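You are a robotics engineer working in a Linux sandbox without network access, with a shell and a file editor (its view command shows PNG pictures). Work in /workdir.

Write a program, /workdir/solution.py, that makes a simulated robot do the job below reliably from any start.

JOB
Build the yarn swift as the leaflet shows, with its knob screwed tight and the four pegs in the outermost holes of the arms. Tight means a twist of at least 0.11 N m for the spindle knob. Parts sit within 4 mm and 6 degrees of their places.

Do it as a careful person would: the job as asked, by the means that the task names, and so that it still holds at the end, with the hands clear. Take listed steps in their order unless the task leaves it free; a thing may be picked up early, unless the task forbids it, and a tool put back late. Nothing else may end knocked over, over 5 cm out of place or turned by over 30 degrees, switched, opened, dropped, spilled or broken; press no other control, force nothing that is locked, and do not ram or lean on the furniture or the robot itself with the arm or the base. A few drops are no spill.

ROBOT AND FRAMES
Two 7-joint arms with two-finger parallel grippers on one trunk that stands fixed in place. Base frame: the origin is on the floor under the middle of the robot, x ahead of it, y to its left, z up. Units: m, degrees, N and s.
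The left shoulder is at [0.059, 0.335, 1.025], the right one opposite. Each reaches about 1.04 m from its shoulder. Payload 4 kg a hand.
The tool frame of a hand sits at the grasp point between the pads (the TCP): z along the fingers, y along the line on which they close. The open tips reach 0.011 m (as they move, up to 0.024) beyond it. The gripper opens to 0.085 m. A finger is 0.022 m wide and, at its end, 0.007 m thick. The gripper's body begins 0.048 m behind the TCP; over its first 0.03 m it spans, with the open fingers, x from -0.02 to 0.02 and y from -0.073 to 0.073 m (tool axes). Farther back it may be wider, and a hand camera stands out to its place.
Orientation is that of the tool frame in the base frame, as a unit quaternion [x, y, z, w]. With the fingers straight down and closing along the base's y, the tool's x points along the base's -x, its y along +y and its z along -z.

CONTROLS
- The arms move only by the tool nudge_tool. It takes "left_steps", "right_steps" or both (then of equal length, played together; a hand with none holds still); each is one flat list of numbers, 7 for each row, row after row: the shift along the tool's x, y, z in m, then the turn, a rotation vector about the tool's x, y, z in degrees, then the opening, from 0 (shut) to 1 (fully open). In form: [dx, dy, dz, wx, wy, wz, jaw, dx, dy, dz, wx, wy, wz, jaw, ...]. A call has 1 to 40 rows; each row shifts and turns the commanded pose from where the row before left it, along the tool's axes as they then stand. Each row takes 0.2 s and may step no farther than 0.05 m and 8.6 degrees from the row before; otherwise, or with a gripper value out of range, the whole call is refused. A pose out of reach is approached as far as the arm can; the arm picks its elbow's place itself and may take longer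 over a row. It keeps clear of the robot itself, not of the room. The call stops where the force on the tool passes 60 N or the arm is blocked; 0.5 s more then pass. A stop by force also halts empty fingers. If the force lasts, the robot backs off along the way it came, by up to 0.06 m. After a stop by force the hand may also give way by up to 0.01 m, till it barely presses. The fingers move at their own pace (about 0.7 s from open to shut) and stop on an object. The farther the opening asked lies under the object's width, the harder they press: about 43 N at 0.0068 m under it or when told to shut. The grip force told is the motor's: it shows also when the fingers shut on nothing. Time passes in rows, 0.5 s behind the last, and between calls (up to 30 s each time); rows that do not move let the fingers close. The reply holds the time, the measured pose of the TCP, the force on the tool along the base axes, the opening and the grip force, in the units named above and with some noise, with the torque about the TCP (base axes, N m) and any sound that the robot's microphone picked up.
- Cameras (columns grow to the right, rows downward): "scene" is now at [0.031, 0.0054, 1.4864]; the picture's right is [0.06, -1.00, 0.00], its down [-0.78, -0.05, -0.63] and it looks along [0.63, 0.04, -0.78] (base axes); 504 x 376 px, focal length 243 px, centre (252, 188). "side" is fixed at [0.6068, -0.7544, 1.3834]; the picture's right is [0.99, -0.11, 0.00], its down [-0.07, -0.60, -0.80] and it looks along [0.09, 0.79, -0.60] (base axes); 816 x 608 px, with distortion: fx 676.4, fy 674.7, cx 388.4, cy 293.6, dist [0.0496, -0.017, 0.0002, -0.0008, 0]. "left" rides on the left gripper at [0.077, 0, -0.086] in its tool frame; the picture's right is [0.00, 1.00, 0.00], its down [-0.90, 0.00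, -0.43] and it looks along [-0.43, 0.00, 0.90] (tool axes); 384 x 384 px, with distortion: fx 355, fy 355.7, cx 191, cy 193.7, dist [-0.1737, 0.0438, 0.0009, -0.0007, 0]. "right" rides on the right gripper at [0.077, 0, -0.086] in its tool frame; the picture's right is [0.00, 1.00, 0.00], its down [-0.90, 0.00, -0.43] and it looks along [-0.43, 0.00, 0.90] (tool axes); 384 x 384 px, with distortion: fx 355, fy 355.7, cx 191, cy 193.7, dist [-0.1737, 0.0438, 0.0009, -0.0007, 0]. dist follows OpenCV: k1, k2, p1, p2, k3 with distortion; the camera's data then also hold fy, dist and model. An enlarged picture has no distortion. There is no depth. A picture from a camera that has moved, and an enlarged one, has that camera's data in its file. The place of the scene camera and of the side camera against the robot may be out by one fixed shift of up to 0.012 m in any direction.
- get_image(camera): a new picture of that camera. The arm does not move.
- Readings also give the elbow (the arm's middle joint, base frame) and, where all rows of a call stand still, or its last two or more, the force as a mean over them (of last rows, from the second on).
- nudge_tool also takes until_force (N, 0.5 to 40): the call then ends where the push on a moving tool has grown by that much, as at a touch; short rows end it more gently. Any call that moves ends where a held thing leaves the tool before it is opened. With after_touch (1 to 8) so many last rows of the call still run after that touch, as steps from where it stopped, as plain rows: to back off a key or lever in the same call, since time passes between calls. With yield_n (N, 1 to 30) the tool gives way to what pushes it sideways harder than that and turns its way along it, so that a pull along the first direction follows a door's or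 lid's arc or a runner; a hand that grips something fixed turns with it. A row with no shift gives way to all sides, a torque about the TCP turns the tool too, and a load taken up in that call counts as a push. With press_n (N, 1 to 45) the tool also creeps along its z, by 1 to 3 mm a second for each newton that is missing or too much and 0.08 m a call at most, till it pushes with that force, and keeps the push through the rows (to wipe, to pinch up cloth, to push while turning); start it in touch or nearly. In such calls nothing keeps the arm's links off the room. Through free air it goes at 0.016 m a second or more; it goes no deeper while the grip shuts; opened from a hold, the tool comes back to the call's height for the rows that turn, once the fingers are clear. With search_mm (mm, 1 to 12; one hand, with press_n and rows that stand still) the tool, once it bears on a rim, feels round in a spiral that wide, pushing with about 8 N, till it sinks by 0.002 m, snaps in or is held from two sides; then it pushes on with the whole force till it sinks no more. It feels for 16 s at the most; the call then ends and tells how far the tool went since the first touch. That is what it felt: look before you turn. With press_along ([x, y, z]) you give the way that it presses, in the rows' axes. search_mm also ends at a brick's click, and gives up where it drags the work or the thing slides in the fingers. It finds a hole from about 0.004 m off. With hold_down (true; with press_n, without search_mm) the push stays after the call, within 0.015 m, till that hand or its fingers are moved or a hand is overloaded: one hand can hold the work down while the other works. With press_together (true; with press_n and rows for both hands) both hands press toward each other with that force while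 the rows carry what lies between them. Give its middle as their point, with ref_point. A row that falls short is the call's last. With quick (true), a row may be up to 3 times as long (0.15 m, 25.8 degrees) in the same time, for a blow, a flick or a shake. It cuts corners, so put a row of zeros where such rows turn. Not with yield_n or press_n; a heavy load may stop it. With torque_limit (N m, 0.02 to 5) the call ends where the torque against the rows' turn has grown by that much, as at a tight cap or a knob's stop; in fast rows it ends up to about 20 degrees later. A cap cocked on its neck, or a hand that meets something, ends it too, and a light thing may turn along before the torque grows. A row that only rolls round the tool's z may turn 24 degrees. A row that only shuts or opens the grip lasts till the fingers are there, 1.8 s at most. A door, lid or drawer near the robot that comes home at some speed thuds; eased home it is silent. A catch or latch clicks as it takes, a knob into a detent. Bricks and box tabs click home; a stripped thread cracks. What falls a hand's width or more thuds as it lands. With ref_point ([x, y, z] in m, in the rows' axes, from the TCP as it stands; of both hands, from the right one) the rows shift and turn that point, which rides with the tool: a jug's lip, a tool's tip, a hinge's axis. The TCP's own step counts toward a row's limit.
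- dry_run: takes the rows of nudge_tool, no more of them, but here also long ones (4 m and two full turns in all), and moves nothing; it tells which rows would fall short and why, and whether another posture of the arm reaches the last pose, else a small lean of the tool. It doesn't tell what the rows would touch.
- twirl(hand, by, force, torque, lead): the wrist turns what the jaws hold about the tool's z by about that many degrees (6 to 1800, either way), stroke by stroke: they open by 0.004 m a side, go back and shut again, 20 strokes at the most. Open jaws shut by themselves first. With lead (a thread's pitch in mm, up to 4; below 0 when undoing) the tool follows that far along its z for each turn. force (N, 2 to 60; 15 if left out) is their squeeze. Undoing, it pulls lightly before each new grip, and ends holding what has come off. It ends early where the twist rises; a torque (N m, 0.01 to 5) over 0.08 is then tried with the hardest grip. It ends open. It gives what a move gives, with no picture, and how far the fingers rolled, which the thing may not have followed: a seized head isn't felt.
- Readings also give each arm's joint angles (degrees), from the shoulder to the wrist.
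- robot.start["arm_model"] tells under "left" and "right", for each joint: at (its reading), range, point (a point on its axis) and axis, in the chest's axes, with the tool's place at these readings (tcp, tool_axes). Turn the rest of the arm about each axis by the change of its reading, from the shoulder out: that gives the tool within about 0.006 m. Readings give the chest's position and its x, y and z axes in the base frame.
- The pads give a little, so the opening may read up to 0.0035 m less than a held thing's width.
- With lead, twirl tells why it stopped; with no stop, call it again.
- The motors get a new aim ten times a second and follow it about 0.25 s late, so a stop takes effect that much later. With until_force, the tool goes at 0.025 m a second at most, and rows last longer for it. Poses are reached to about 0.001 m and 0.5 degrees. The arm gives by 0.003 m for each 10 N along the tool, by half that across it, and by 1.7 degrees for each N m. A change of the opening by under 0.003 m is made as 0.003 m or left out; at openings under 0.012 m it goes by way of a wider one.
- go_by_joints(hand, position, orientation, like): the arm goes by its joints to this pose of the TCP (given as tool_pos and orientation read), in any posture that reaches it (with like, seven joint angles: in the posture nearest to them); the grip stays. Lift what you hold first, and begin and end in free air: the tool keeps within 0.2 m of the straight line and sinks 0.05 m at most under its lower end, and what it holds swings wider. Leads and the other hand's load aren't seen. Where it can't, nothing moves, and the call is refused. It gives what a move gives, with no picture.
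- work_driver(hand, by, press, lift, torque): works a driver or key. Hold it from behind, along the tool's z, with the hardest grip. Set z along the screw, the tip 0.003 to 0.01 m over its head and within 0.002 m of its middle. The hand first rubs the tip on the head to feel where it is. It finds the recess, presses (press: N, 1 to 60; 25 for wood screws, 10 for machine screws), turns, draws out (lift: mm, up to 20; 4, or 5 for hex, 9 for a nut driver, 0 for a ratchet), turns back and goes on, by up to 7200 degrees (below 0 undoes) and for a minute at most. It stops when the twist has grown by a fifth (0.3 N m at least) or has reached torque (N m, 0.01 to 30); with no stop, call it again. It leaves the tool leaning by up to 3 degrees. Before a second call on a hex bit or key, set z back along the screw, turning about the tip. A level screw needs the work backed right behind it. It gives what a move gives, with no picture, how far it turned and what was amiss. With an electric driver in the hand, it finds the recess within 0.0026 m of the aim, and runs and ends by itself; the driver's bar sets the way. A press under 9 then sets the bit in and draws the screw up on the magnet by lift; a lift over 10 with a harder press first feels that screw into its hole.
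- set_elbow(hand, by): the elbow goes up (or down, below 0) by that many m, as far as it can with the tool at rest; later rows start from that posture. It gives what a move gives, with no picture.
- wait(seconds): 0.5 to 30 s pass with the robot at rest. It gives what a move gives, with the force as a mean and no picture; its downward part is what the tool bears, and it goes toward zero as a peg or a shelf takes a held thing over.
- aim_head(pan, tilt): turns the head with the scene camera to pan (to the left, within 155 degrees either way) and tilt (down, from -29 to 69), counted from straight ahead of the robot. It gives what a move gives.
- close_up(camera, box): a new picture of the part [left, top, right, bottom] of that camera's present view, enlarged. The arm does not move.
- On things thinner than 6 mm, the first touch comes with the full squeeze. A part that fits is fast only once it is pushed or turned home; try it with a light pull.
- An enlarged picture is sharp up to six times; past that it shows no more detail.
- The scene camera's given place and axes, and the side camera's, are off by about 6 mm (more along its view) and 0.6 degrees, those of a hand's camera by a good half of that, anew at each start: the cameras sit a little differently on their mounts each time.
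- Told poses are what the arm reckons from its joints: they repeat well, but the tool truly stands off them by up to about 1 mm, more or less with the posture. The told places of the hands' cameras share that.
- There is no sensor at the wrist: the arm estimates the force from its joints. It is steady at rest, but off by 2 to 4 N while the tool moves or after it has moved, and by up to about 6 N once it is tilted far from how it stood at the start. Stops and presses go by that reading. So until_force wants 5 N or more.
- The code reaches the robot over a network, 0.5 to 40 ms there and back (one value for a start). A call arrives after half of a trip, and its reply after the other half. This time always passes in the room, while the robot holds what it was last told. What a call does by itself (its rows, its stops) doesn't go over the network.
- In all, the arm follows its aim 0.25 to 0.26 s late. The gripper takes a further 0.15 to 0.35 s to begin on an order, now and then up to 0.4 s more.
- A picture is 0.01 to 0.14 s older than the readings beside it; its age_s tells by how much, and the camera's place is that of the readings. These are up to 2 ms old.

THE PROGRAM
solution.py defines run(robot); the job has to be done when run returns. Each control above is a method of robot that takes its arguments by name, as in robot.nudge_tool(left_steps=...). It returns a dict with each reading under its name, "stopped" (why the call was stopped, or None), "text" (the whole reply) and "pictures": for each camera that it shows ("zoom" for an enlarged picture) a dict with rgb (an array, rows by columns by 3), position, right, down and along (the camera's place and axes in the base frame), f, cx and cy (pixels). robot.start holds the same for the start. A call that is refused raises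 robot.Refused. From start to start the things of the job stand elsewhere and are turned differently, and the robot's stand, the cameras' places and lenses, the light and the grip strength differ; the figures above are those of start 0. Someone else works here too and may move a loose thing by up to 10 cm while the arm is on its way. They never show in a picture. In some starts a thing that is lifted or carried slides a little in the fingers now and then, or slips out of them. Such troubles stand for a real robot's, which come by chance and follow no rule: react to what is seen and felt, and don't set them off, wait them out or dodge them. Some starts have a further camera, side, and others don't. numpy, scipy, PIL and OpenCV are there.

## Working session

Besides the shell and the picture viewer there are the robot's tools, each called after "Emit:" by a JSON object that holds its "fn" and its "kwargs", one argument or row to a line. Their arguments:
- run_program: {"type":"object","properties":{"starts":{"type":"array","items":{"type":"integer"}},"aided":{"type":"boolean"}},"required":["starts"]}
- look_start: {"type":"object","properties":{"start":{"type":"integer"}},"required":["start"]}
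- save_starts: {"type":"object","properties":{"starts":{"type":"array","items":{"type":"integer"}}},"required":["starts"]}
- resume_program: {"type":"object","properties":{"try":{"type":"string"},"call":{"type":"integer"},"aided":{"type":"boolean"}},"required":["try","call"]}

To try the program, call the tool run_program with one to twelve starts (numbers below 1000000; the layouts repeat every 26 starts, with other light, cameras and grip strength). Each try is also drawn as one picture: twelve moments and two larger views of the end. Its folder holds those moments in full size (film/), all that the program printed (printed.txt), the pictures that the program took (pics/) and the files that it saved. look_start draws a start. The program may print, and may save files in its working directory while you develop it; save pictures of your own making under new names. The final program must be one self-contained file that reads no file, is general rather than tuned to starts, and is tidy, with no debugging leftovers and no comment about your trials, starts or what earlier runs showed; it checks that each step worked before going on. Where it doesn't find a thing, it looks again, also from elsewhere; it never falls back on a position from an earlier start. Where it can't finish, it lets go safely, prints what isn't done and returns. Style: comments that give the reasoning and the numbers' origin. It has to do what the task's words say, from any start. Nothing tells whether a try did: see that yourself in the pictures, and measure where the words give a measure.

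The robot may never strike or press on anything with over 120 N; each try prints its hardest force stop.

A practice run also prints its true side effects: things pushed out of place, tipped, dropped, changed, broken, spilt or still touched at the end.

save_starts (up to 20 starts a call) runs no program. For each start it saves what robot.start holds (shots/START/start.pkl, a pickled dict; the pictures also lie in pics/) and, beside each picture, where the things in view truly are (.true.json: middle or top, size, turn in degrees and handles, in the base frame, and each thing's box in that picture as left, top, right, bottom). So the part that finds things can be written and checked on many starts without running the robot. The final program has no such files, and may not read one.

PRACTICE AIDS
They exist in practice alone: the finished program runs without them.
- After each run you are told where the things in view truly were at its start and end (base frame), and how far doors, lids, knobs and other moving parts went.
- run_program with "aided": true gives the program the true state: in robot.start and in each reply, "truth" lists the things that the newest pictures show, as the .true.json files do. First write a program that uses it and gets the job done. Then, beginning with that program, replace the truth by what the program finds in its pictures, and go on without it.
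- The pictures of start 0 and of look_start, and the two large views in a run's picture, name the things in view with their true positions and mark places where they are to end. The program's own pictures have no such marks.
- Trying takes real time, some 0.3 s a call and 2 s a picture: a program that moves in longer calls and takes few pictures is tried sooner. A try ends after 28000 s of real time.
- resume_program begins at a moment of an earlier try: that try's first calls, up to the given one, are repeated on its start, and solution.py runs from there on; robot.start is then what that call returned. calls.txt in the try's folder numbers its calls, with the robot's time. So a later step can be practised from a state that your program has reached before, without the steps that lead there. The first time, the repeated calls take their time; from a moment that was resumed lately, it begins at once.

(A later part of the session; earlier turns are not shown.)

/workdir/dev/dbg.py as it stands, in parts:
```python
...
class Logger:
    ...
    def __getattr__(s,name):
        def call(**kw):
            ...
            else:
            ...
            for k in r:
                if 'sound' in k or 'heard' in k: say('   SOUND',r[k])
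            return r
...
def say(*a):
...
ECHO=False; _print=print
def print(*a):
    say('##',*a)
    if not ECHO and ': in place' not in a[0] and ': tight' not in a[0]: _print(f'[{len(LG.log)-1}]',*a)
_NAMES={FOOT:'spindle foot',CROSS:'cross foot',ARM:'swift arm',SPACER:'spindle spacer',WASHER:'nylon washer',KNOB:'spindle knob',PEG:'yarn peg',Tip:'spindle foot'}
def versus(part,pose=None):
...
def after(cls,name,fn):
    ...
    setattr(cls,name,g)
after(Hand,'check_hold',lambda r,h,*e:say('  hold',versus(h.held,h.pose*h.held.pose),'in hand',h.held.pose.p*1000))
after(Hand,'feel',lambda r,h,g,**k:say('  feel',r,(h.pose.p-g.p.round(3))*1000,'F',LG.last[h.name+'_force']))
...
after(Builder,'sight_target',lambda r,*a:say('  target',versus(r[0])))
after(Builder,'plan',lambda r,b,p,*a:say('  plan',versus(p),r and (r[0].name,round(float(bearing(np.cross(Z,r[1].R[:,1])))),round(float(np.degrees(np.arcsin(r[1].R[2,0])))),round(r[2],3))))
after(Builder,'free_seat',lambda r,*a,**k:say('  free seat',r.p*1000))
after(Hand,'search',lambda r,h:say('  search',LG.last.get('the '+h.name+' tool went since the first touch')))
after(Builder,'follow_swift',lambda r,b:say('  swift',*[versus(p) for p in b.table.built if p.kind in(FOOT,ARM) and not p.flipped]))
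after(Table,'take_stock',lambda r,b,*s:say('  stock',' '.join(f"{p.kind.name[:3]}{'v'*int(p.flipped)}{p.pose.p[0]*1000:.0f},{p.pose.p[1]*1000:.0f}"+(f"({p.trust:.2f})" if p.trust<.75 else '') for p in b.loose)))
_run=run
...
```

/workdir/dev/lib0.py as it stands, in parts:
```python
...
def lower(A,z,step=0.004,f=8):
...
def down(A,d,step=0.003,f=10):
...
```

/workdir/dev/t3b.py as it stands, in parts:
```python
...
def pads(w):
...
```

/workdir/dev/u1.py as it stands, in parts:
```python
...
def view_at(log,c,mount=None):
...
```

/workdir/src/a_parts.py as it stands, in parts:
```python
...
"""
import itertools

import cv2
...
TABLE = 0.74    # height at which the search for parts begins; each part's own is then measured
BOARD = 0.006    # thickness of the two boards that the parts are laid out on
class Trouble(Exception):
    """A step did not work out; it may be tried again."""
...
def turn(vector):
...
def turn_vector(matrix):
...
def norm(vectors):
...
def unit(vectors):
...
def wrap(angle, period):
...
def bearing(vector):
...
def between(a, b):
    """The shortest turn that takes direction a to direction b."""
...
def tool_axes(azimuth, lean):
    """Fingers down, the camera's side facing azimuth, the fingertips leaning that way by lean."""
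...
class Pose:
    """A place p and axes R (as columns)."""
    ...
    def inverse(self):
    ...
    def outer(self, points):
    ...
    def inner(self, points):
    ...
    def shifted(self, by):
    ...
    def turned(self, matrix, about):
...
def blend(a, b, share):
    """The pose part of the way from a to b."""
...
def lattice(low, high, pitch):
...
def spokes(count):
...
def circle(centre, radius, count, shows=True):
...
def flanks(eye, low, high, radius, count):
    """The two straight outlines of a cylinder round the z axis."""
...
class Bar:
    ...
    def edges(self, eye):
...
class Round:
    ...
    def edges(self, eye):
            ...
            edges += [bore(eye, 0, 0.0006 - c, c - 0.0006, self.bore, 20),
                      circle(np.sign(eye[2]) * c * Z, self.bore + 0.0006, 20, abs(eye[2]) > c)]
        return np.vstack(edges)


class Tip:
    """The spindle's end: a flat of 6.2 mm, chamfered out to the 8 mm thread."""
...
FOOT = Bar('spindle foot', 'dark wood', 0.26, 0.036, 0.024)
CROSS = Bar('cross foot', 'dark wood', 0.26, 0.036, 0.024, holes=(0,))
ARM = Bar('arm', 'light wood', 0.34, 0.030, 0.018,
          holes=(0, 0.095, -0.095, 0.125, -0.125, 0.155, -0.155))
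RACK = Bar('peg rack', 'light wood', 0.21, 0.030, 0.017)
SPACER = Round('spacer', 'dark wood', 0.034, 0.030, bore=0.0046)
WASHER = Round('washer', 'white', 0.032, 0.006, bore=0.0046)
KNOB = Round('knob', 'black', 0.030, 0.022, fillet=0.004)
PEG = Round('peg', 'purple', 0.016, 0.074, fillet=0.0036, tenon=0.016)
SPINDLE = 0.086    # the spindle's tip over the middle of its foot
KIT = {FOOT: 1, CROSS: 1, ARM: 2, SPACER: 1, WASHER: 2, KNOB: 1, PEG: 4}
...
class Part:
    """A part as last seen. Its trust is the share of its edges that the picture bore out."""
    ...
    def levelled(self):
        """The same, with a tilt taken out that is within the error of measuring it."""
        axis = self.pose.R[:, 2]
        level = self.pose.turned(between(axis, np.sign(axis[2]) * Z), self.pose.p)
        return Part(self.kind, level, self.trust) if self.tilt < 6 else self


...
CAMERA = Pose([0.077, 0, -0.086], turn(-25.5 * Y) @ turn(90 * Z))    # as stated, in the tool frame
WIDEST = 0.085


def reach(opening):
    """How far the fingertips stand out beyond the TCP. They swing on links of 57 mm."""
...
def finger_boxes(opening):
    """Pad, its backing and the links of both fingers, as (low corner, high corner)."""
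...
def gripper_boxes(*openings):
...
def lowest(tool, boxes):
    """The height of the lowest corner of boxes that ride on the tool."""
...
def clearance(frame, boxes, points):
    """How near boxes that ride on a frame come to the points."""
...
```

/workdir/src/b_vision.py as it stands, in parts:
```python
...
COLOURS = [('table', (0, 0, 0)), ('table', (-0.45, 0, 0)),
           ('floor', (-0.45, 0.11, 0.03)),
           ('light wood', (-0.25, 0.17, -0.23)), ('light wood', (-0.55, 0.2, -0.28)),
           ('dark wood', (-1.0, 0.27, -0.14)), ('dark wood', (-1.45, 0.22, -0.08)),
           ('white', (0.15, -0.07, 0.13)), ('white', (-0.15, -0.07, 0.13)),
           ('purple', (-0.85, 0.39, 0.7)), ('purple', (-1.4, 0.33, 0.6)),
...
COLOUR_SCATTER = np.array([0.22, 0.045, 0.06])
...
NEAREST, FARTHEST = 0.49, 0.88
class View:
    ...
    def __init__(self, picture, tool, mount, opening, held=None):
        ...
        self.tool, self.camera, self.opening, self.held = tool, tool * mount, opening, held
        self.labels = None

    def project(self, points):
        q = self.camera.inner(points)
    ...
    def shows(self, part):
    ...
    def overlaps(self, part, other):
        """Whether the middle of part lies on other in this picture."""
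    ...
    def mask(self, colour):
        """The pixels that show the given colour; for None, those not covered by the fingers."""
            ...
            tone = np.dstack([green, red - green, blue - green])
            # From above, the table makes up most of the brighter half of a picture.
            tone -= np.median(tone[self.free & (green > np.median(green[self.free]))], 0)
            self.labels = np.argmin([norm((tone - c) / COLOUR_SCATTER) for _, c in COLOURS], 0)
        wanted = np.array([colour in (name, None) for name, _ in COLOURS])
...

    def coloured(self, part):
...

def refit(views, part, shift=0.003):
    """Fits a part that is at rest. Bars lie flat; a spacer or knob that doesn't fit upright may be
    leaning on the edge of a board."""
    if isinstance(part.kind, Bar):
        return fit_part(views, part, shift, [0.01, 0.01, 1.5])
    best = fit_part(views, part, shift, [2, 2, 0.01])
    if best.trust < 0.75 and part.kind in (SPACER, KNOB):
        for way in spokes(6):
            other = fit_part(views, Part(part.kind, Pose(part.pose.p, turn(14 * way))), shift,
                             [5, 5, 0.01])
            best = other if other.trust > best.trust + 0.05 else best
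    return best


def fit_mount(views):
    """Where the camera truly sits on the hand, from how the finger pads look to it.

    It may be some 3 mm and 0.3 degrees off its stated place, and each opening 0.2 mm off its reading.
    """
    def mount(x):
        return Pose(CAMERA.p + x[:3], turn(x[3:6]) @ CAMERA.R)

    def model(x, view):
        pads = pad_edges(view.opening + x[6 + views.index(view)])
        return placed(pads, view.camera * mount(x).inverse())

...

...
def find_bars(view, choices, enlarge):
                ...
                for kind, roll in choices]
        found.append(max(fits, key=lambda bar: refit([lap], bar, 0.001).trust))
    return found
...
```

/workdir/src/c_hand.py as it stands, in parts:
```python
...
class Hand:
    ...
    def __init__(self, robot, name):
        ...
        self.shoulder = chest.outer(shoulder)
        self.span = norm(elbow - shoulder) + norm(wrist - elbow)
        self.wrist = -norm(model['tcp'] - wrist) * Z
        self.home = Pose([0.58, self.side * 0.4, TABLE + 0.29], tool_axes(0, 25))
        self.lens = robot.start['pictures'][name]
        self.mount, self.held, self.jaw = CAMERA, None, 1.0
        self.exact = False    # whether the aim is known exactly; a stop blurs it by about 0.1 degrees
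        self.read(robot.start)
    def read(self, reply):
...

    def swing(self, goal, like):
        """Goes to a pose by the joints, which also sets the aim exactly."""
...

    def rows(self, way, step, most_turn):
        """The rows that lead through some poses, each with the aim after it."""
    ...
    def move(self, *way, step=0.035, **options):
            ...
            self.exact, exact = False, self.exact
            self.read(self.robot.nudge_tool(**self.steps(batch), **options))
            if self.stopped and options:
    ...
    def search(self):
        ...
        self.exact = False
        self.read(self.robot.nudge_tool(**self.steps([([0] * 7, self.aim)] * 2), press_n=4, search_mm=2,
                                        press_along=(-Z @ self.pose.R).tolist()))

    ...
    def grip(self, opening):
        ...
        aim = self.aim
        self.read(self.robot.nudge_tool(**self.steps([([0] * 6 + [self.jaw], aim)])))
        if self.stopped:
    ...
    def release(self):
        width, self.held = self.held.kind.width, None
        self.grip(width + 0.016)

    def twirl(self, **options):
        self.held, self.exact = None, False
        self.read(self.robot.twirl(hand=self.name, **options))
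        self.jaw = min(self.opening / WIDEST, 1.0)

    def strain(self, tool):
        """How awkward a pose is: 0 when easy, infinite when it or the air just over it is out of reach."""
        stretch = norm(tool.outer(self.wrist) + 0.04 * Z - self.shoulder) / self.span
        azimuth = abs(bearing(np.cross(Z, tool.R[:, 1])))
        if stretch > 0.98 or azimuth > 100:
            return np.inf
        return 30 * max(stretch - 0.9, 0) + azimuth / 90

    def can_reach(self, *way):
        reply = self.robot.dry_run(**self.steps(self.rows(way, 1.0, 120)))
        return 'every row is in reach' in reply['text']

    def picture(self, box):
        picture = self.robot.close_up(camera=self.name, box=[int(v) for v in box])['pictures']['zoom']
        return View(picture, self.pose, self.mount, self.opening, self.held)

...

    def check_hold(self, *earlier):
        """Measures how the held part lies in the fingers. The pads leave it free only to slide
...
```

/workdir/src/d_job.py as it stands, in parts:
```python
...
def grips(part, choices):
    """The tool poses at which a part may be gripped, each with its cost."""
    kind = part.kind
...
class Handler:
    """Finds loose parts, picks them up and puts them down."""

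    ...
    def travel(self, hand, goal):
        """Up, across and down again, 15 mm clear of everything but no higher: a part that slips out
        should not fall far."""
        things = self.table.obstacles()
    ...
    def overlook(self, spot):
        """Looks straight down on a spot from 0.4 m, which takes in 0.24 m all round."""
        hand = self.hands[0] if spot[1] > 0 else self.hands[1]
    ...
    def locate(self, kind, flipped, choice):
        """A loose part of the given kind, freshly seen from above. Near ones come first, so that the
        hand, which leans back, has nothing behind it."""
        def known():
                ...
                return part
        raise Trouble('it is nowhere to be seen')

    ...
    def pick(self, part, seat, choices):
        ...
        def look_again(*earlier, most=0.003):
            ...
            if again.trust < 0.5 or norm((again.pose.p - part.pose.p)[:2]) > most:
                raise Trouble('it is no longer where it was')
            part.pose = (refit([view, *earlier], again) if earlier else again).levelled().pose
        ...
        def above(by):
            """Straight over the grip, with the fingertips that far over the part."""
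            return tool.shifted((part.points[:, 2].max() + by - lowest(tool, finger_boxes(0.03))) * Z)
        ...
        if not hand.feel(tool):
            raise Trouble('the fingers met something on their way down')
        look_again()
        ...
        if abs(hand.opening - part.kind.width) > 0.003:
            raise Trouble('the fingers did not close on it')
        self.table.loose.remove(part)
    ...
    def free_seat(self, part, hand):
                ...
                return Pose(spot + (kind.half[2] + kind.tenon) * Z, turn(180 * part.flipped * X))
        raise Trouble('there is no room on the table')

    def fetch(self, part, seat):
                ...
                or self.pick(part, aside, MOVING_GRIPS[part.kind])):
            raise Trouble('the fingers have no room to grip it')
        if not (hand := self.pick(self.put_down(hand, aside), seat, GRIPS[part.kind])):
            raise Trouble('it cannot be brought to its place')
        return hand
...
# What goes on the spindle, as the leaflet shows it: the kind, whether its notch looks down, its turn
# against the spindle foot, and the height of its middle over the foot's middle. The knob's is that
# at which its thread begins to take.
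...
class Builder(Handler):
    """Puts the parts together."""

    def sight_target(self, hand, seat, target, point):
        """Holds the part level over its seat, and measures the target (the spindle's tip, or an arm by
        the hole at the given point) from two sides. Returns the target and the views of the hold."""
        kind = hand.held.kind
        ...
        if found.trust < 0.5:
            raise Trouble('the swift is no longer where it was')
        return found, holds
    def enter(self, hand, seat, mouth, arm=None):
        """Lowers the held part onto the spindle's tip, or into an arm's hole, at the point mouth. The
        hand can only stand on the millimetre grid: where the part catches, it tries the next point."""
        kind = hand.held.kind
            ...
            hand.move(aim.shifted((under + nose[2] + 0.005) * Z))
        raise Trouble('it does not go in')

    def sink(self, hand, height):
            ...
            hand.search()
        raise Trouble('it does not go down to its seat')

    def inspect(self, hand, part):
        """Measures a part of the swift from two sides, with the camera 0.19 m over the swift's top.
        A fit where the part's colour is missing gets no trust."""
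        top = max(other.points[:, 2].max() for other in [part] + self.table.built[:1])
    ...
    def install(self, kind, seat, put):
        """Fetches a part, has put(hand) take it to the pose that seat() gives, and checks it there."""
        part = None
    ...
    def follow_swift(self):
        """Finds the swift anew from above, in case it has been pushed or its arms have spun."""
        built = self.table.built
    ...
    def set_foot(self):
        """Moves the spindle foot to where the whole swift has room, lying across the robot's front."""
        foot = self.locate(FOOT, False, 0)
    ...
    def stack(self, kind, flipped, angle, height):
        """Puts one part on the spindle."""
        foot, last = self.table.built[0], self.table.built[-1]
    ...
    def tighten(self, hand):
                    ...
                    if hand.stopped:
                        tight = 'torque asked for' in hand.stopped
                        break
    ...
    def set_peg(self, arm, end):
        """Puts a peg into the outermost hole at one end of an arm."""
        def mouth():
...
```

View /workdir/pics/m.png

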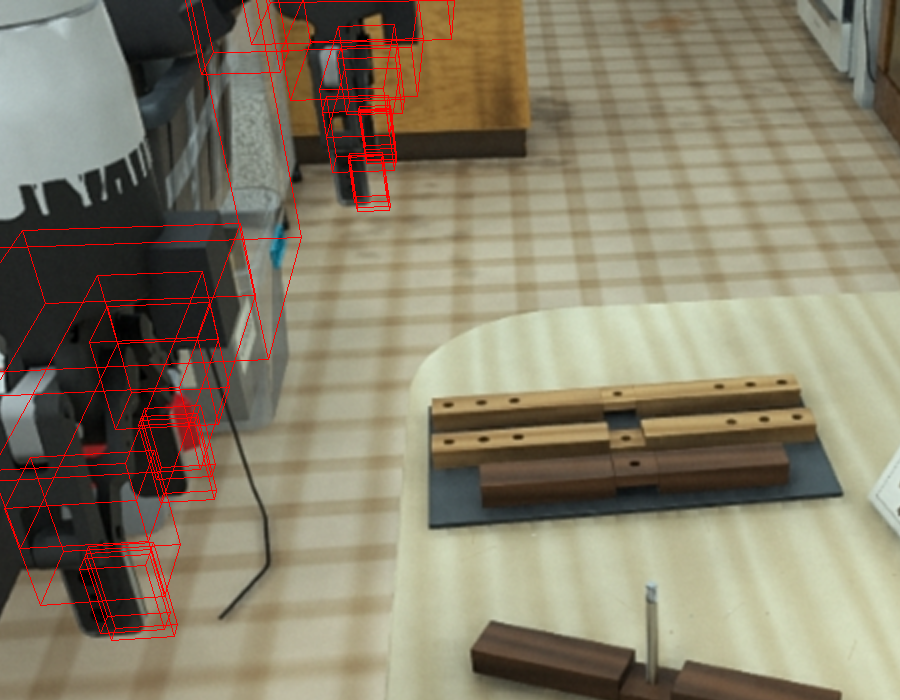

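```bash
cd /workdir && cp -r src dev/src_v1 && python3 - <<'EOF'
import re
def sub(path, old, new, count=1):
    s=open(path).read(); assert s.count(old)>=1, (path, old[:60]); open(path,'w').write(s.replace(old,new,count))
a='src/a_parts.py'; b='src/b_vision.py'; c='src/c_hand.py'
sub(a,'''        level = self.pose.turned(between(axis, np.sign(axis[2]) * Z), self.pose.p)
        return Part(self.kind, level, self.trust) if self.tilt < 6 else self''',
'''        level = self.pose.turned(between(axis, np.sign(axis[2]) * Z), self.pose.p)
        slight = self.tilt < min(6, np.degrees(0.003 / self.kind.half.max()))
        return Part(self.kind, level, self.trust) if slight else self''')
sub(a,'''                      circle(np.sign(eye[2]) * c * Z, self.bore + 0.0006, 20, abs(eye[2]) > c)]
''','''                      circle(np.sign(eye[2]) * c * Z, self.bore + 0.0006, 20, abs(eye[2]) > c)]
        if self.tenon:    # from steeply above, the shoulder hides it
            edges.append(flanks(eye, -c - self.tenon, -c - 0.004, 0.0045, 12))
            edges[-1][:, 6] *= eye[2] < 0.8 * norm(eye[:2])
''')
sub(b,'''        self.labels = None

    def project''','''        self.labels = self.white = None

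    def project''')
sub(b,'''            # From above, the table makes up most of the brighter half of a picture.
            tone -= np.median(tone[self.free & (green > np.median(green[self.free]))], 0)
            self.labels = np.argmin([norm((tone - c) / COLOUR_SCATTER) for _, c in COLOURS], 0)''',
'''            if self.white is None:    # from high above, the table makes up most of the brighter half
                self.white = np.median(tone[self.free & (green > np.median(green[self.free]))], 0)
            self.labels = np.argmin([norm((tone - self.white - c) / COLOUR_SCATTER) for _, c in COLOURS], 0)''')
s=open(b).read()
i=s.index('def refit('); j=s.index('def fit_mount(')
s=s[:i]+'''def refit(views, part, shift=0.003):
    """Fits a part that is at rest, and keeps a bar that lies flat so."""
    tilt = 0.01 if isinstance(part.kind, Bar) and part.tilt < 0.1 else 2
    return fit_part(views, part, shift, [tilt, tilt, 1.5])


def settle(views, part):
    """Fits a part that may have been dropped or pushed about: it may lean on something, lie on its
    side, or lie higher than the table, which is nearer along the line of sight."""
    best = refit(views, part, 0.004)
    if best.trust > 0.75 and part.tilt < 45:
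        return best
    postures = [part.pose.R]
    if part.kind is PEG and part.tilt > 45:
        postures.append(part.pose.R @ turn(180 * X))
    elif part.kind in (SPACER, WASHER, KNOB):
        postures += [turn(tilt * way) for tilt, count in ((20, 6), (50, 12), (90, 12)) for way in spokes(count)]
    sight = between(Z, unit(views[0].camera.p - part.pose.p))
    for axes in postures:
        rough = fit_part(views, Part(part.kind, Pose(part.pose.p, axes)), [0.004, 0.004, 0.015], 6, sight)
        best = max(best, rough, key=lambda found: found.trust + 0.05 * (found.tilt < 6))
    return best


'''+s[j:]
i=s.index('        found.append(max(fits')
s=s[:i]+'''        bar = max(fits, key=lambda bar: refit([lap], bar, 0.001).trust)
        found.append(bar if bar.trust > 0.6 else settle([view, lap], bar))
    return found


def spot_rounds(view, kind):
    """Rough guesses at the turned parts of one kind that a view from high above shows."""
    # Pegs stand in their rack, washers lie on posts, the others on a board or on the table.
    bottom = TABLE + (0.022 if kind is PEG else 0.014 if kind is WASHER else 0.003)
    side = 0.85 * kind.width    # a square of about the circle's area
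    spots = patches(view, kind.colour, (bottom + 0.003, bottom + kind.height - 0.003), side, side, [0])
    poses = [Pose(centre + (bottom + kind.height / 2) * Z) for centre, _ in spots]
    if kind is PEG:    # only a peg looks quite different when it has fallen over
        lying = patches(view, kind.colour, [TABLE + 0.011], kind.height, kind.width, range(0, 180, 6))
        poses += [Pose(centre + (TABLE + 0.011) * Z, turn(yaw * Z) @ turn(90 * Y)) for centre, yaw in lying]
    return [Part(kind, pose) for pose in poses if NEAREST < pose.p[0] < FARTHEST]
'''
open(b,'w').write(s)

sub(c,'''        self.span = norm(elbow - shoulder) + norm(wrist - elbow)
''','''        self.upper, self.lower = norm(elbow - shoulder), norm(wrist - elbow)
''')
sub(c,'''        self.mount, self.held, self.jaw = CAMERA, None, 1.0
''','''        self.mount, self.white, self.held, self.jaw = CAMERA, None, None, 1.0
''')
s=open(c).read()
i=s.index('    def swing('); j=s.index('    def rows(')
s=s[:i]+'''    def call(self, control, **arguments):
        try:
            return getattr(self.robot, control)(**arguments)
        except self.robot.Refused as refusal:
            raise Trouble(f'{control} was refused: {refusal}') from None

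    def swing(self, goal, like):
        """Goes to a pose by the joints, which also sets the aim exactly. If the arm won't, rows still do."""
        goal = Pose(goal.p.round(3), goal.R)
        try:
            reply = self.call('go_by_joints', hand=self.name, position=goal.p.tolist(), like=list(map(float, like)),
                              orientation=Rotation.from_matrix(goal.R).as_quat().tolist())
        except Trouble:
            return
        self.read(reply)
        if self.stopped:
            raise Trouble(self.stopped)
        self.aim, self.exact = goal, True

'''+s[j:]
s=s.replace("self.robot.nudge_tool(**self.steps(batch), **options)","self.call('nudge_tool', **self.steps(batch), **options)")
s=s.replace("""self.read(self.robot.nudge_tool(**self.steps([([0] * 7, self.aim)] * 2), press_n=4, search_mm=2,
                                        press_along=(-Z @ self.pose.R).tolist()))""","""self.read(self.call('nudge_tool', **self.steps([([0] * 7, self.aim)] * 2), press_n=4, search_mm=2,
                            press_along=(-Z @ self.pose.R).tolist()))""")
s=s.replace("self.robot.nudge_tool(**self.steps([([0] * 6 + [self.jaw], aim)]))","self.call('nudge_tool', **self.steps([([0] * 6 + [self.jaw], aim)]))")
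s=s.replace("self.robot.twirl(hand=self.name, **options)","self.call('twirl', hand=self.name, **options)")
s=s.replace("self.robot.dry_run(**self.steps(self.rows(way, 1.0, 120)))","self.call('dry_run', **self.steps(self.rows(way, 1.0, 120)))")
s=s.replace("self.robot.close_up(camera=self.name, box=[int(v) for v in box])","self.call('close_up', camera=self.name, box=[int(v) for v in box])")
i=s.index('    def strain('); j=s.index('    def can_reach(')
s=s[:i]+'''    def strain(self, tool):
        """How awkward a pose is: 0 when easy, infinite when it or the air just over it is out of reach.
        The wrist bends by 117 degrees at most, and rolls by 175, part of which the arm's own turn uses up."""
        span = tool.outer(self.wrist) + 0.04 * Z - self.shoulder
        stretch = norm(span) / (self.upper + self.lower)
        azimuth = abs(bearing(np.cross(Z, tool.R[:, 1])))
        if not 0.3 < stretch < 0.98 or azimuth > 100:
            return np.inf
        sag = np.arccos((span @ span + self.lower ** 2 - self.upper ** 2) / (2 * norm(span) * self.lower))
        forearm = np.cos(sag) * unit(span) + np.sin(sag) * unit(np.cross(span, np.cross(span, Z)))
        if forearm @ tool.R[:, 2] < np.cos(np.radians(112)):
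            return np.inf
        return 30 * max(stretch - 0.9, 0) + azimuth / 90

'''+s[j:]
i=s.index('    def check_hold(')
s=s[:i]+'''    def check_hold(self, *earlier, insist=True):
        """Measures how the held part lies in the fingers. The pads leave it free only to slide
        between them and to turn about the line on which they close. Returns the view."""
        view = self.look(self.pose.outer(self.held.points), 0.008)
        pitch = 1.5 if self.held.kind is WASHER else 4    # a washer's pitch hardly shows from above
        for views, slack in (([view, *earlier], 1), ([view], 1), ([view], 3)):
            held = fit_part(views, self.held, np.array([2, 0.3, 2]) * slack / 1000,
                            [0.3, pitch * slack, 0.3], pivot=0 * Z, held=True)
            if held.trust > 0.6:
                self.held = held
                return view
        if insist:
            raise Trouble('it does not lie in the fingers as it should')
        return view
'''
open(c,'w').write(s)
EOF
cat > src/d_table.py <<'EOF'


# ------------------------------------------------------------------------------------ table

MIDDLE = np.array([0.635, -0.03, TABLE])    # both hands reach this, the right one with upright fingers
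MAP, MAP_PITCH, MAP_SHAPE = Pose([0.4, -0.7, TABLE]), 0.005, (120, 280)


class Table:
    """What is known of the table: loose parts, built ones, other things in the way, and where it is bare."""

    def __init__(self):
        self.loose, self.built, self.fixtures = [], [], []
        self.bare = np.zeros(MAP_SHAPE[::-1], np.float32)

    def obstacles(self, but=None):
        """Points on all that is known. The hands come from above, so the air under a thing counts too."""
        parts = self.loose + self.built + self.fixtures
        points = np.vstack([np.empty((0, 3))] + [part.points for part in parts if part is not but])
        points = np.vstack([points - drop * Z for drop in (0, 0.025, 0.05, 0.075)])
        return points[points[:, 2] > TABLE]

    def wanted(self, kind):
        return KIT[kind] - sum(part.kind is kind for part in self.built)

    def take_stock(self, view, enlarge, sought):
        """Brings the list of loose parts up to date, with a closer look at the kind that is sought.

        Of each kind it keeps as many as are still to be built in, the most trusted ones; a part that is
        no longer where it was loses trust.
        """
        def piece_of(part, others):
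            return any(view.overlaps(part, other) for other in others
                       if other.kind.colour == part.kind.colour)

        def note(part):
            if part.trust > 0.55 and view.coloured(part) > 0.4 and not piece_of(part, self.built + fresh):
                fresh.append(part.levelled())

        # The table's grain passes for light wood in places; parts of that colour are known anyway.
        wood = view.mask('table') + view.mask('light wood')
        self.bare = np.maximum(self.bare, view.from_above(wood, MAP, MAP_PITCH, MAP_SHAPE))
        fresh = []
        for choices in (((FOOT, 0), (CROSS, 180)), ((ARM, 0), (ARM, 180))):
            if any(self.wanted(kind) for kind, _ in choices):
                for bar in find_bars(view, choices, enlarge):
                    note(bar)
        for kind in filter(self.wanted, (SPACER, WASHER, KNOB, PEG)):
            for guess in spot_rounds(view, kind):
                if not piece_of(guess, self.built + fresh):
                    note(settle([enlarge(guess.points)], guess) if kind is sought else refit([view], guess))
        old = [Part(part.kind, part.pose, part.trust * (0.4 if view.shows(part) else 1))
               for part in self.loose if not piece_of(part, fresh)]
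        ranked = sorted(fresh + old, key=lambda part: -part.trust)
        self.loose = [part for kind in KIT
                      for part in [p for p in ranked if p.kind is kind][:self.wanted(kind)]]

    def note_rack(self):
        """The rack is known by the row of pegs that stands in it."""
        pegs = np.array(sorted(part.pose.p.tolist() for part in self.loose if part.kind is PEG))
        if len(pegs) > 1:
            middle = [*pegs.mean(0)[:2], TABLE + BOARD + RACK.half[2]]
            self.fixtures.append(Part(RACK, Pose(middle, turn(bearing(pegs[-1] - pegs[0]) * Z))))

    def free_spots(self, footprint, radius, but=None):
        """The spots, from the middle outward, where a footprint lies on bare table with nothing within
        25 mm of it, and nothing tall within the radius. The part but is about to make room."""
        bare = cv2.morphologyEx(np.uint8(self.bare > 0.5), cv2.MORPH_CLOSE, np.ones((5, 5)))
        for column, row, _ in MAP.inner(but.points) / MAP_PITCH if but else ():
            cv2.circle(bare, (int(column), int(row)), 4, 1, -1)
        things = self.obstacles(but)
        nearest = cKDTree(things[:, :2])
        tall = things[things[:, 2] > TABLE + 0.05, :2]
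        spots = MIDDLE + lattice([-0.09, -0.6, 0], [0.12, 0.6, 0], MAP_PITCH)
        for spot in spots[np.argsort(norm(spots - MIDDLE))]:
            column, row, _ = np.rint(MAP.inner(spot + footprint) / MAP_PITCH).astype(int).T
            if (bare[row.clip(0, MAP_SHAPE[1] - 1), column.clip(0, MAP_SHAPE[0] - 1)].all()
                    and nearest.query((spot + footprint)[:, :2])[0].min() > 0.025
                    and norm(tall - spot[:2]).min(initial=1) > radius):
                yield spot

    def move_swift(self, shift, angle=0.0, first=0):
        """Shifts the built parts, and turns them about the spindle from the given one upward."""
        for part in self.built:
            part.pose = part.pose.shifted(shift)
        for part in self.built[first:]:
            part.pose = part.pose.turned(turn(angle * Z), self.built[0].pose.p)
EOF
cat > src/e_handler.py <<'EOF'


# --------------------------------------------------------------------------------- handling

# How each kind may be gripped, earlier entries preferred: the lean of the fingers against the part's
# axis, how far its middle is ahead of the TCP, and how far the fingertips stay over its underside.
# With a lean near 25 the camera looks straight down on the part's hole, and the spindle can rise
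# in front of the gripper's body. Bars are held as near to their lap as the crossing bar allows,
# since 0.5 N m turns them between the pads. The lean of -40 takes a part that has fallen over:
# the hand then leans by 50 degrees, which just keeps the wrist off the table.
GRIPS = {FOOT: [((25, 15, 33), (0.055,), (0.008,))],
         CROSS: [((22, 14), (0.043, 0.06), (0.004, 0.012))],
         ARM: [((22, 14), (0.04, 0.055), (0.003, 0.008))],
         SPACER: [((30, 22, 38), (0.006,), (0.012,)), ((-40,), (-0.012,), (0.004,))],
         WASHER: [((30, 20, 12), (0.005,), (-0.003, 0.001)), ((-25,), (-0.005,), (-0.003,))],
         KNOB: [((22, 30, 10, 40), (0.006,), (0.008,)), ((-40,), (-0.012,), (0.003,))],
         PEG: [((22, 28, 34), (0.006,), (0.043,)), ((-40,), (-0.0175,), (0.035, 0.02))]}
# Grips that only serve to bring a part out into the open, or to lay it another way.
MOVING_GRIPS = {FOOT: [((20, 5), (0.09, -0.06), (0.008,))],
                CROSS: [((20, 5), (0.0, -0.05, 0.1, -0.1), (0.004, 0.012))],
                ARM: [((20, 5), (0.0, -0.05, 0.11, -0.11, 0.145), (0.003, 0.008))],
                SPACER: [((10, 45, -10), (0.003,), (0.012, 0.018)), ((80,), (0.012,), (0.004,))],
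                WASHER: [((0, 40), (0.0,), (0.001,))],
                KNOB: [((80, 130), (0.014,), (0.0,)), ((-80, -130), (-0.014,), (0.0,))],
                PEG: [((90, 70), (0.02,), (0.02, 0.045)), ((-90, -70), (-0.02,), (0.02, 0.045))]}
ELBOW_UP = (0, 20, 0, 100, 0, 35, 0)    # joint angles that leave room to both sides of the working pose


def symmetries(part):
    """A part's pose with its y axis level, in all turns about its own axis that the fingers can use."""
    axis, pose = part.pose.R[:, 2], part.pose
    if isinstance(part.kind, Round):
        pose = Pose(pose.p, turn(bearing(axis + 1e-6 * X) * Z) @ turn(np.degrees(np.arccos(axis[2].clip(-1, 1))) * Y))
    step = 15 if isinstance(part.kind, Round) and part.tilt < 45 else 180
    return [pose * Pose(0 * Z, turn(angle * Z)) for angle in range(0, 360, step)]


def grips(part, choices):
    """The tool poses at which a part may be gripped, each with its cost."""
    kind = part.kind
    for rank, choice in enumerate(choices):
        for (i, lean), (j, ahead), (k, toe) in itertools.product(*map(enumerate, choice)):
            axes = tool_axes(0, lean)
            height = toe - kind.half[2] - lowest(Pose(0 * Z, axes), finger_boxes(kind.width)[::3])
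            grip = Pose(0 * Z, turn(180 * part.flipped * X)) * Pose([-ahead, 0, height], axes)
            for pose in symmetries(part):
                yield 3 * rank + 0.5 * i + 0.5 * j + 1.5 * k, pose * grip


def placings(held, seat):
    """The tool poses that put a held part on its seat."""
    pose = held.pose
    if isinstance(held.kind, Round):    # its y axis is taken to be the line on which the fingers close
        axis = pose.R[:, 2]
        ahead = unit(np.cross(Y, axis))
        pose = Pose(pose.p, np.column_stack([ahead, np.cross(axis, ahead), axis]))
    return [turned * pose.inverse() for turned in symmetries(Part(held.kind, seat))]


def best_placing(hand, held, seat, things):
    """The easiest of them that leaves the hand room to let go, if any. The last 4 mm a part may drop."""
    gripper = gripper_boxes(held.kind.width, held.kind.width + LET_GO)
    for strain, tool in sorted(((hand.strain(tool), tool) for tool in placings(held, seat)), key=lambda o: o[0]):
        over = tool.shifted(0.004 * Z)
        if strain < np.inf and lowest(over, gripper) > TABLE and clearance(over, gripper, things) > 0.0005:
            return tool
    return None


def approach(hand, seat):
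    """The one of them that the hand is turned to."""
    return max(placings(hand.held, seat), key=lambda tool: np.trace(tool.R.T @ hand.aim.R))


class Handler:
    """Finds loose parts, picks them up and puts them down."""

    def __init__(self, robot):
        self.hands = [Hand(robot, 'left'), Hand(robot, 'right')]
        self.table = Table()

    def get_ready(self):
        for hand in self.hands:
            hand.swing(Pose([0.62, hand.side * 0.3, TABLE + 0.26], tool_axes(0, 25)), ELBOW_UP)
        for hand in self.hands:
            for aside in (0, -0.15, 0.1):    # another background helps where the pads don't stand out
                hand.move(hand.home.shifted(aside * hand.side * Y))
                if hand.calibrate():
                    break
        self.survey([(0.64, y) for y in (0.38, 0.12, -0.1, -0.36)])
        self.table.note_rack()

    def travel(self, hand, goal):
        """Up, across and down again, 15 mm clear of everything but no higher: a part that slips out
        should not fall far. Where something is in the way down, the hand stays over it."""
        def clear(tool, margin):
            return (clearance(tool, gripper, things) > margin and lowest(tool, gripper) > TABLE + margin
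                    and (not hand.held or clearance(tool * hand.held.pose, load, things) > margin))

        things = self.table.obstacles()
        gripper = gripper_boxes(hand.opening)
        if hand.held:
            kind = hand.held.kind
            load = np.array([[-kind.half - kind.tenon * Z, kind.half]])
        while not clear(goal, 0.008):
            goal = goal.shifted(0.005 * Z)
        for height in max(hand.aim.p[2], goal.p[2]) + np.arange(0, 0.2, 0.01):
            a, b = (Pose([*pose.p[:2], height], pose.R) for pose in (hand.aim, goal))
            count = int(norm(a.p - b.p) / 0.02 + norm(turn_vector(a.R.T @ b.R)) / 8) + 2
            if all(clear(blend(a, b, share), 0.015) for share in np.linspace(0, 1, count)):
                break
        if not hand.exact:
            hand.move(a)
            hand.swing(a, hand.joints)
        hand.move(a, a, b, b, goal)    # a pause at each corner, as the arm follows 0.25 s late

    def make_way(self, hand=None):
        """Gets the other hands out of this one's way."""
        for other in self.hands:
            if other is not hand and norm(other.aim.p - other.home.p) > 0.01:
                self.travel(other, other.home)

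    def hand_for(self, spot):
        hand = self.hands[0] if spot[1] > MIDDLE[1] + 0.07 else self.hands[1]
        self.make_way(hand)
        return hand

    def overlook(self, spot):
        """Looks straight down on a spot from 0.4 m, which takes in 0.24 m all round."""
        hand = self.hand_for(spot)
        self.travel(hand, Pose([np.clip(spot[0] - 0.034, 0.55, 0.68), spot[1], TABLE + 0.29], hand.home.R))
        hand.grip(WIDEST)
        return hand, hand.look()

    def survey(self, spots, sought=None):
        for spot in spots:
            hand, view = self.overlook(spot)
            self.table.take_stock(view, hand.look, sought)
            hand.white = view.white

    def locate(self, kind, flipped, choice):
        """A loose part of the given kind, freshly seen from above. Near ones come first, so that the
        hand, which leans back, has nothing behind it."""
        def known(trust):
            parts = sorted((part for part in self.table.loose if part.kind is kind and part.trust > trust
                            and part.flipped == flipped), key=lambda part: part.pose.p[0])
            return parts and parts[choice % len(parts)]

        for x, ys in ((0, ()), (0.66, (0.36, 0.12, -0.1, -0.33)), (0.58, (-0.5, -0.22, 0.02, 0.25, 0.52))):
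            self.survey([(x, y) for y in ys], kind)
            if part := known(0.5) or known(0):
                # A bar's notch shows best from a little to its side.
                side = part.pose.R[:, 1] * np.sign((MIDDLE - 0.1 * X - part.pose.p) @ part.pose.R[:, 1])
                self.survey([part.pose.p + 0.09 * side * isinstance(kind, Bar)], kind)
            if part := known(0.5):
                return part
        raise Trouble('it is nowhere to be seen')

    def plan(self, part, seat, choices, hands):
        """The best way to grip a part such that it can be put on its seat: the hand, its poses for
        taking and for placing the part, and its opening."""
        kind, things = part.kind, self.table.obstacles(but=part)
        here, there = (things[norm(things - pose.p) < 0.3] for pose in (part.pose, seat))
        floor = min(part.points[:, 2].min(), TABLE + BOARD)
        options = []
        for (cost, tool), hand in itertools.product(grips(part, choices), hands):
            if hand.strain(tool) == np.inf or lowest(tool, gripper_boxes(kind.width)) < floor + 0.0005:
                continue
            if not (place := best_placing(hand, Part(kind, tool.inverse() * part.pose), seat, there)):
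                continue
            cost += hand.strain(tool) + hand.strain(place)
            for narrow, spare in enumerate((0.02, 0.013, 0.007)):
                room = clearance(tool, gripper_boxes(kind.width, kind.width + spare), here)
                if room > 0.001:
                    crowding = 3 * max(1 - room / 0.008, 0)
                    options.append((cost + crowding + 0.6 * narrow, hand, tool, place, kind.width + spare))
        for _, hand, tool, place, opening in sorted(options, key=lambda option: option[0])[:30]:
            if hand.can_reach(tool.shifted(0.08 * Z), tool, tool.shifted(0.08 * Z),
                              place.shifted(0.04 * Z), place):
                return hand, tool, place, opening
        return None

    def grasp(self, part, seat, choices):
        """Closes a hand on a part. Returns the hand and its pose at the seat, or None if no grip fits.

        Someone may move the part while the hand is on its way. So it is looked at from the side, from
        just above, and once more between the open fingers, and has to be found in the same place.
        """
        def look_again(*earlier):
            view = hand.look(part.points)
            found = refit([view, *earlier], part, [0.003, 0.003, 0.005]) if earlier else part
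            again = fit_part([view], found, [0.002, 0.002, 0.0005], 0.5)
            if again.trust < 0.5 or norm(again.pose.p - found.pose.p) > 0.003:
                raise Trouble('it is no longer where it was')
            part.pose = found.levelled().pose

        def above(by):
            """Straight over the grip, with the fingertips that far over the part."""
            return tool.shifted((part.points[:, 2].max() + by - lowest(tool, finger_boxes(0.03))) * Z)

        if not (plan := self.plan(part, seat, choices, self.hands)):
            return None
        hand, tool, *_ = plan
        self.make_way(hand)
        side = unit(tool.R[:, 1] * (X + Y))
        self.travel(hand, above(0.04).shifted(0.04 * side * np.sign((hand.shoulder - tool.p) @ side)))
        first = hand.look(part.points)
        self.travel(hand, above(0.02))
        look_again(first)
        if not (plan := self.plan(part, seat, choices, [hand])):
            return None
        _, tool, place, opening = plan
        hand.grip(opening)
        self.travel(hand, above(0.02))
        if not hand.feel(tool):    # a touch at the very end is the table or the edge of a board
            if hand.pose.p[2] - tool.p[2] > 0.005:
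                raise Trouble('the fingers met something on their way down')
            hand.rise(0.003)
        look_again()
        hand.grip(0)
        if abs(hand.opening - part.kind.width) > 0.003:
            raise Trouble('the fingers did not close on it')
        return hand, place

    def pick(self, part, seat, choices):
        """Takes a loose part and carries it over its seat. Returns the hand, or None if no grip fits."""
        if not (grasp := self.grasp(part, seat, choices)):
            return None
        hand, place = grasp
        self.table.loose.remove(part)
        held = hand.pose.inverse() * part.pose
        hand.held = Part(part.kind, held.shifted(-held.p[1] * Y))    # the pads have centred it
        hand.rise(0.04)
        hand.check_hold()
        self.travel(hand, place.shifted(0.03 * Z))
        return hand

    def put_down(self, hand, seat):
        """Sets the part that a hand holds over its seat on the table, and lets go."""
        hand.check_hold(insist=False)
        tool = approach(hand, seat)
        hand.move(tool.shifted(0.015 * Z))
        hand.feel(tool.shifted(-0.001 * Z), step=0.003)
        part = Part(hand.held.kind, hand.pose * hand.held.pose).levelled()
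        hand.release()
        self.table.loose.append(part)
        hand.rise(0.05)
        return part

    def free_seats(self, part):
        """Poses in the open where a part can rest with room for the fingers, the handiest first."""
        kind, upright = part.kind, turn(180 * part.flipped * X)
        lying = [turn(yaw * Z) @ turn(-90 * Y) for yaw in (0, 45, -45, 90, -90)]    # the top toward the robot
        rests = {PEG: [*lying, upright], KNOB: [upright, *lying], SPACER: [upright, *lying],
                 WASHER: [upright]}.get(kind, [upright, turn(90 * Z) @ upright])
        for axes, hand in itertools.product(rests, self.hands):
            corner = abs(axes) @ kind.half * (X + Y) + [0.015, 0.015, 0]
            height = -(kind.body @ axes[2]).min() + kind.tenon * axes[2, 2]
            for spot in self.table.free_spots(lattice(-corner, corner, 0.01), 0.1, but=part):
                if hand.strain(Pose(spot + 0.03 * Z, tool_axes(0, 0))) < 1:
                    yield Pose(spot + height * Z, axes)
                    break

    def fetch(self, part, seat):
        """Brings a part over its seat, by way of free spots if no one grip will do."""
        kind = part.kind
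        for _ in range(3):
            if hand := self.pick(part, seat, GRIPS[kind]):
                return hand
            for aside in sorted(self.free_seats(part),
                                key=lambda aside: not self.plan(Part(kind, aside), seat, GRIPS[kind], self.hands)):
                if hand := self.pick(part, aside, GRIPS[kind] + MOVING_GRIPS[kind]):
                    part = self.put_down(hand, aside)
                    break
            else:
                raise Trouble('the fingers have no room to grip it')
        raise Trouble('it cannot be brought to its place')

    def free_hands(self):
        """After trouble: what a hand still holds goes to a free spot, and the hands go up."""
        for hand in self.hands:
            if hand.held:
                things = self.table.obstacles()
                for seat in self.free_seats(Part(hand.held.kind, hand.pose * hand.held.pose)):
                    place = best_placing(hand, hand.held, seat, things)
                    if place and hand.can_reach(hand.aim.shifted(0.08 * Z), place.shifted(0.08 * Z), place):
                        self.travel(hand, place.shifted(0.03 * Z))
                        self.put_down(hand, seat)
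                        break
                else:
                    raise Trouble('there is no room to put it down')
            elif hand.jaw == 0:
                hand.grip(hand.opening + LET_GO)
            if hand.aim.p[2] < TABLE + 0.2:
                hand.rise(TABLE + 0.2 - hand.aim.p[2])
EOF
cat > src/f_builder.py <<'EOF'


# --------------------------------------------------------------------------------- building

# What goes on the spindle, as the leaflet shows it: the kind, whether its notch looks down, its turn
# against the spindle foot, and the height of its middle over the foot's middle. The knob's is that
# at which its thread begins to take.
STACK = [(CROSS, True, 90, 0.0), (SPACER, False, 0, 0.027), (WASHER, False, 0, 0.045),
         (ARM, False, 45, 0.057), (ARM, True, 135, 0.057), (WASHER, False, 0, 0.069),
         (KNOB, False, 0, 0.092)]
LOWER_ARM, TOP = 4, 7    # where the lower arm and the knob come in the list of built parts
KNOB_HOME = 0.084    # the knob's height once it bears on the washer
TWIST = 0.16    # N m: well over the 0.11 asked for, and well under the 0.3 that turns the feet on the table
OUTERMOST = 0.155    # from an arm's middle to its last hole


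class Builder(Handler):
    """Puts the parts together."""

    def sight_target(self, hand, seat, target, point):
        """Holds the part level over its seat, and measures the target (the spindle's tip, or an arm by
        the hole at the given point) from two sides. Returns the target and the views of the hold."""
        kind = hand.held.kind
        tool = approach(hand, Pose([*seat.p[:2], point[2] + kind.half[2] + kind.tenon + 0.018], seat.R))
        side = unit(tool.R[:, 1] * (X + Y))
        # A bar hides the target unless it is held aside, a turned part unless it is drawn back.
        back, aside = (0, 0.036) if isinstance(kind, Bar) else (0.035, 0.022)
        views, holds = [], []
        for way in (1, -1):
            self.travel(hand, tool.shifted(way * aside * side - back * unit(tool.R[:, 2] * (X + Y))))
            views.append(hand.look(point, 0.012 if target.kind is Tip else 0.035))
            holds.append(hand.check_hold(*holds))
        found = fit_part(views, target, 0.003, [0.05, 0.5, 1], target.pose.R, point)
        if found.trust < 0.5:
            raise Trouble('the swift is no longer where it was')
        return found, holds

    def enter(self, hand, seat, mouth, arm=None):
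        """Lowers the held part onto the spindle's tip, or into an arm's hole, at the point mouth. The
        hand can only stand on the millimetre grid: where the part catches, it tries the next point."""
        kind = hand.held.kind
        under = kind.half[2] + kind.tenon
        nose = 0 * Z if seat.R[2, 2] < 0 else -under * Z    # under a notch, the hole starts halfway
        for attempt in range(6):
            over = Pose(mouth + (under + 0.005) * Z, seat.R)
            if isinstance(kind, Bar):
                axes = approach(hand, over).R
            else:
                axes = between((hand.pose * hand.held.pose).R[:, 2], Z) @ hand.pose.R
            hand.move(Pose(over.p - axes @ hand.held.pose.p, axes))
            ideal = mouth - hand.pose.R @ hand.held.pose.outer(nose)
            grid = ideal.round(3) + lattice([-0.001, -0.001, 0], [0.001, 0.001, 0], 0.001)
            aim = Pose(grid[np.argsort(norm(grid - ideal))[attempt]], hand.aim.R)
            hand.move(Pose([*aim.p[:2], hand.aim.p[2]], aim.R))
            hand.feel(aim.shifted(-0.007 * Z), step=0.002)
            hand.check_hold(insist=False)
            level = mouth[2]
            if arm:    # an arm gives way under a peg that misses, with no force to speak of
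                rocked = fit_part([hand.look(mouth, 0.035)], arm, 0.0005, [0.05, 2, 0.5], arm.pose.R)
                level = rocked.pose.outer(arm.pose.inner(mouth))[2]
            if (hand.pose * hand.held.pose).outer(nose)[2] < level - 0.003:
                return
            hand.move(aim.shifted((under + nose[2] + 0.005) * Z))
        raise Trouble('it does not go in')

    def sink(self, hand, height):
        """Lowers the held part till its middle is at the given height, and lets go. Half laps have only
        0.3 mm of play, less than the arm's steps: they catch at the corners and again halfway down."""
        def left():
            return (hand.pose * hand.held.pose).p[2] - height

        hand.feel(Pose([*hand.aim.p[:2], hand.pose.p[2] - left()], hand.aim.R), step=0.003)
        for _ in range(5):
            hand.check_hold(insist=False)    # on its seat, a part hardly stands out from its like
            if left() < 0.0025:
                hand.release()
                hand.rise(0.05)
                return
            if hand.held.kind is PEG:    # the search would push hard enough to tip the swift
                break
            hand.search()
        raise Trouble('it does not go down to its seat')

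    def inspect(self, part):
        """Measures a part of the swift from two sides, with the camera 0.19 m over the swift's top.
        It may have stuck further up. A fit where the part's colour is missing gets no trust."""
        hand = self.hand_for(part.pose.p)
        top = max(other.points[:, 2].max() for other in [part] + self.table.built[:1])
        place = [*part.pose.p[:2], top] - hand.home.R @ hand.mount.outer(0.19 * Z)
        views = []
        for way in (1, -1):
            self.travel(hand, Pose(place + way * 0.025 * Y, hand.home.R))
            views.append(hand.look(part.points))
        found = refit(views, part)
        if found.trust < 0.6:
            higher = refit(views, Part(part.kind, part.pose.shifted(0.012 * Z)), [0.003, 0.003, 0.01])
            found = higher if higher.trust > found.trust + 0.15 else found
        whole = hand.look()
        whole.white = hand.white
        found.trust *= whole.coloured(found) > 0.4
        return found

    def confirm(self, kind, seat):
        """Whether a part of this kind is on the seat, within the job's 4 mm and 6 degrees. If so it
        counts as built in; if it is there but not home, as loose."""
        table, expected = self.table, Part(kind, seat)
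        table.fixtures.append(expected)
        try:
            found = self.inspect(expected)
        finally:
            table.fixtures.remove(expected)
        if found.trust < 0.45:
            return False
        home = norm(found.pose.p - seat.p) < 0.004 and found.tilt < 6
        table.loose = [other for other in table.loose if norm(other.pose.p - found.pose.p) > 0.02]
        (table.built if home else table.loose).append(found.levelled())
        return home

    def install(self, kind, seat, put, attempt):
        """Fetches a part, has put(hand) take it to the pose that seat() gives, and checks it there."""
        if attempt and self.confirm(kind, seat()):    # even a part that slipped out may have found its place
            return
        stuck = [part for part in self.table.loose if part.kind is kind and norm(part.pose.p - seat().p) < 0.04]
        part = stuck[0] if stuck and attempt % 2 else self.locate(kind, seat().R[2, 2] < 0, attempt // 2)
        put(self.fetch(part, seat()))
        if not self.confirm(kind, seat()):
            raise Trouble('it is not on its seat')

    def follow_swift(self):
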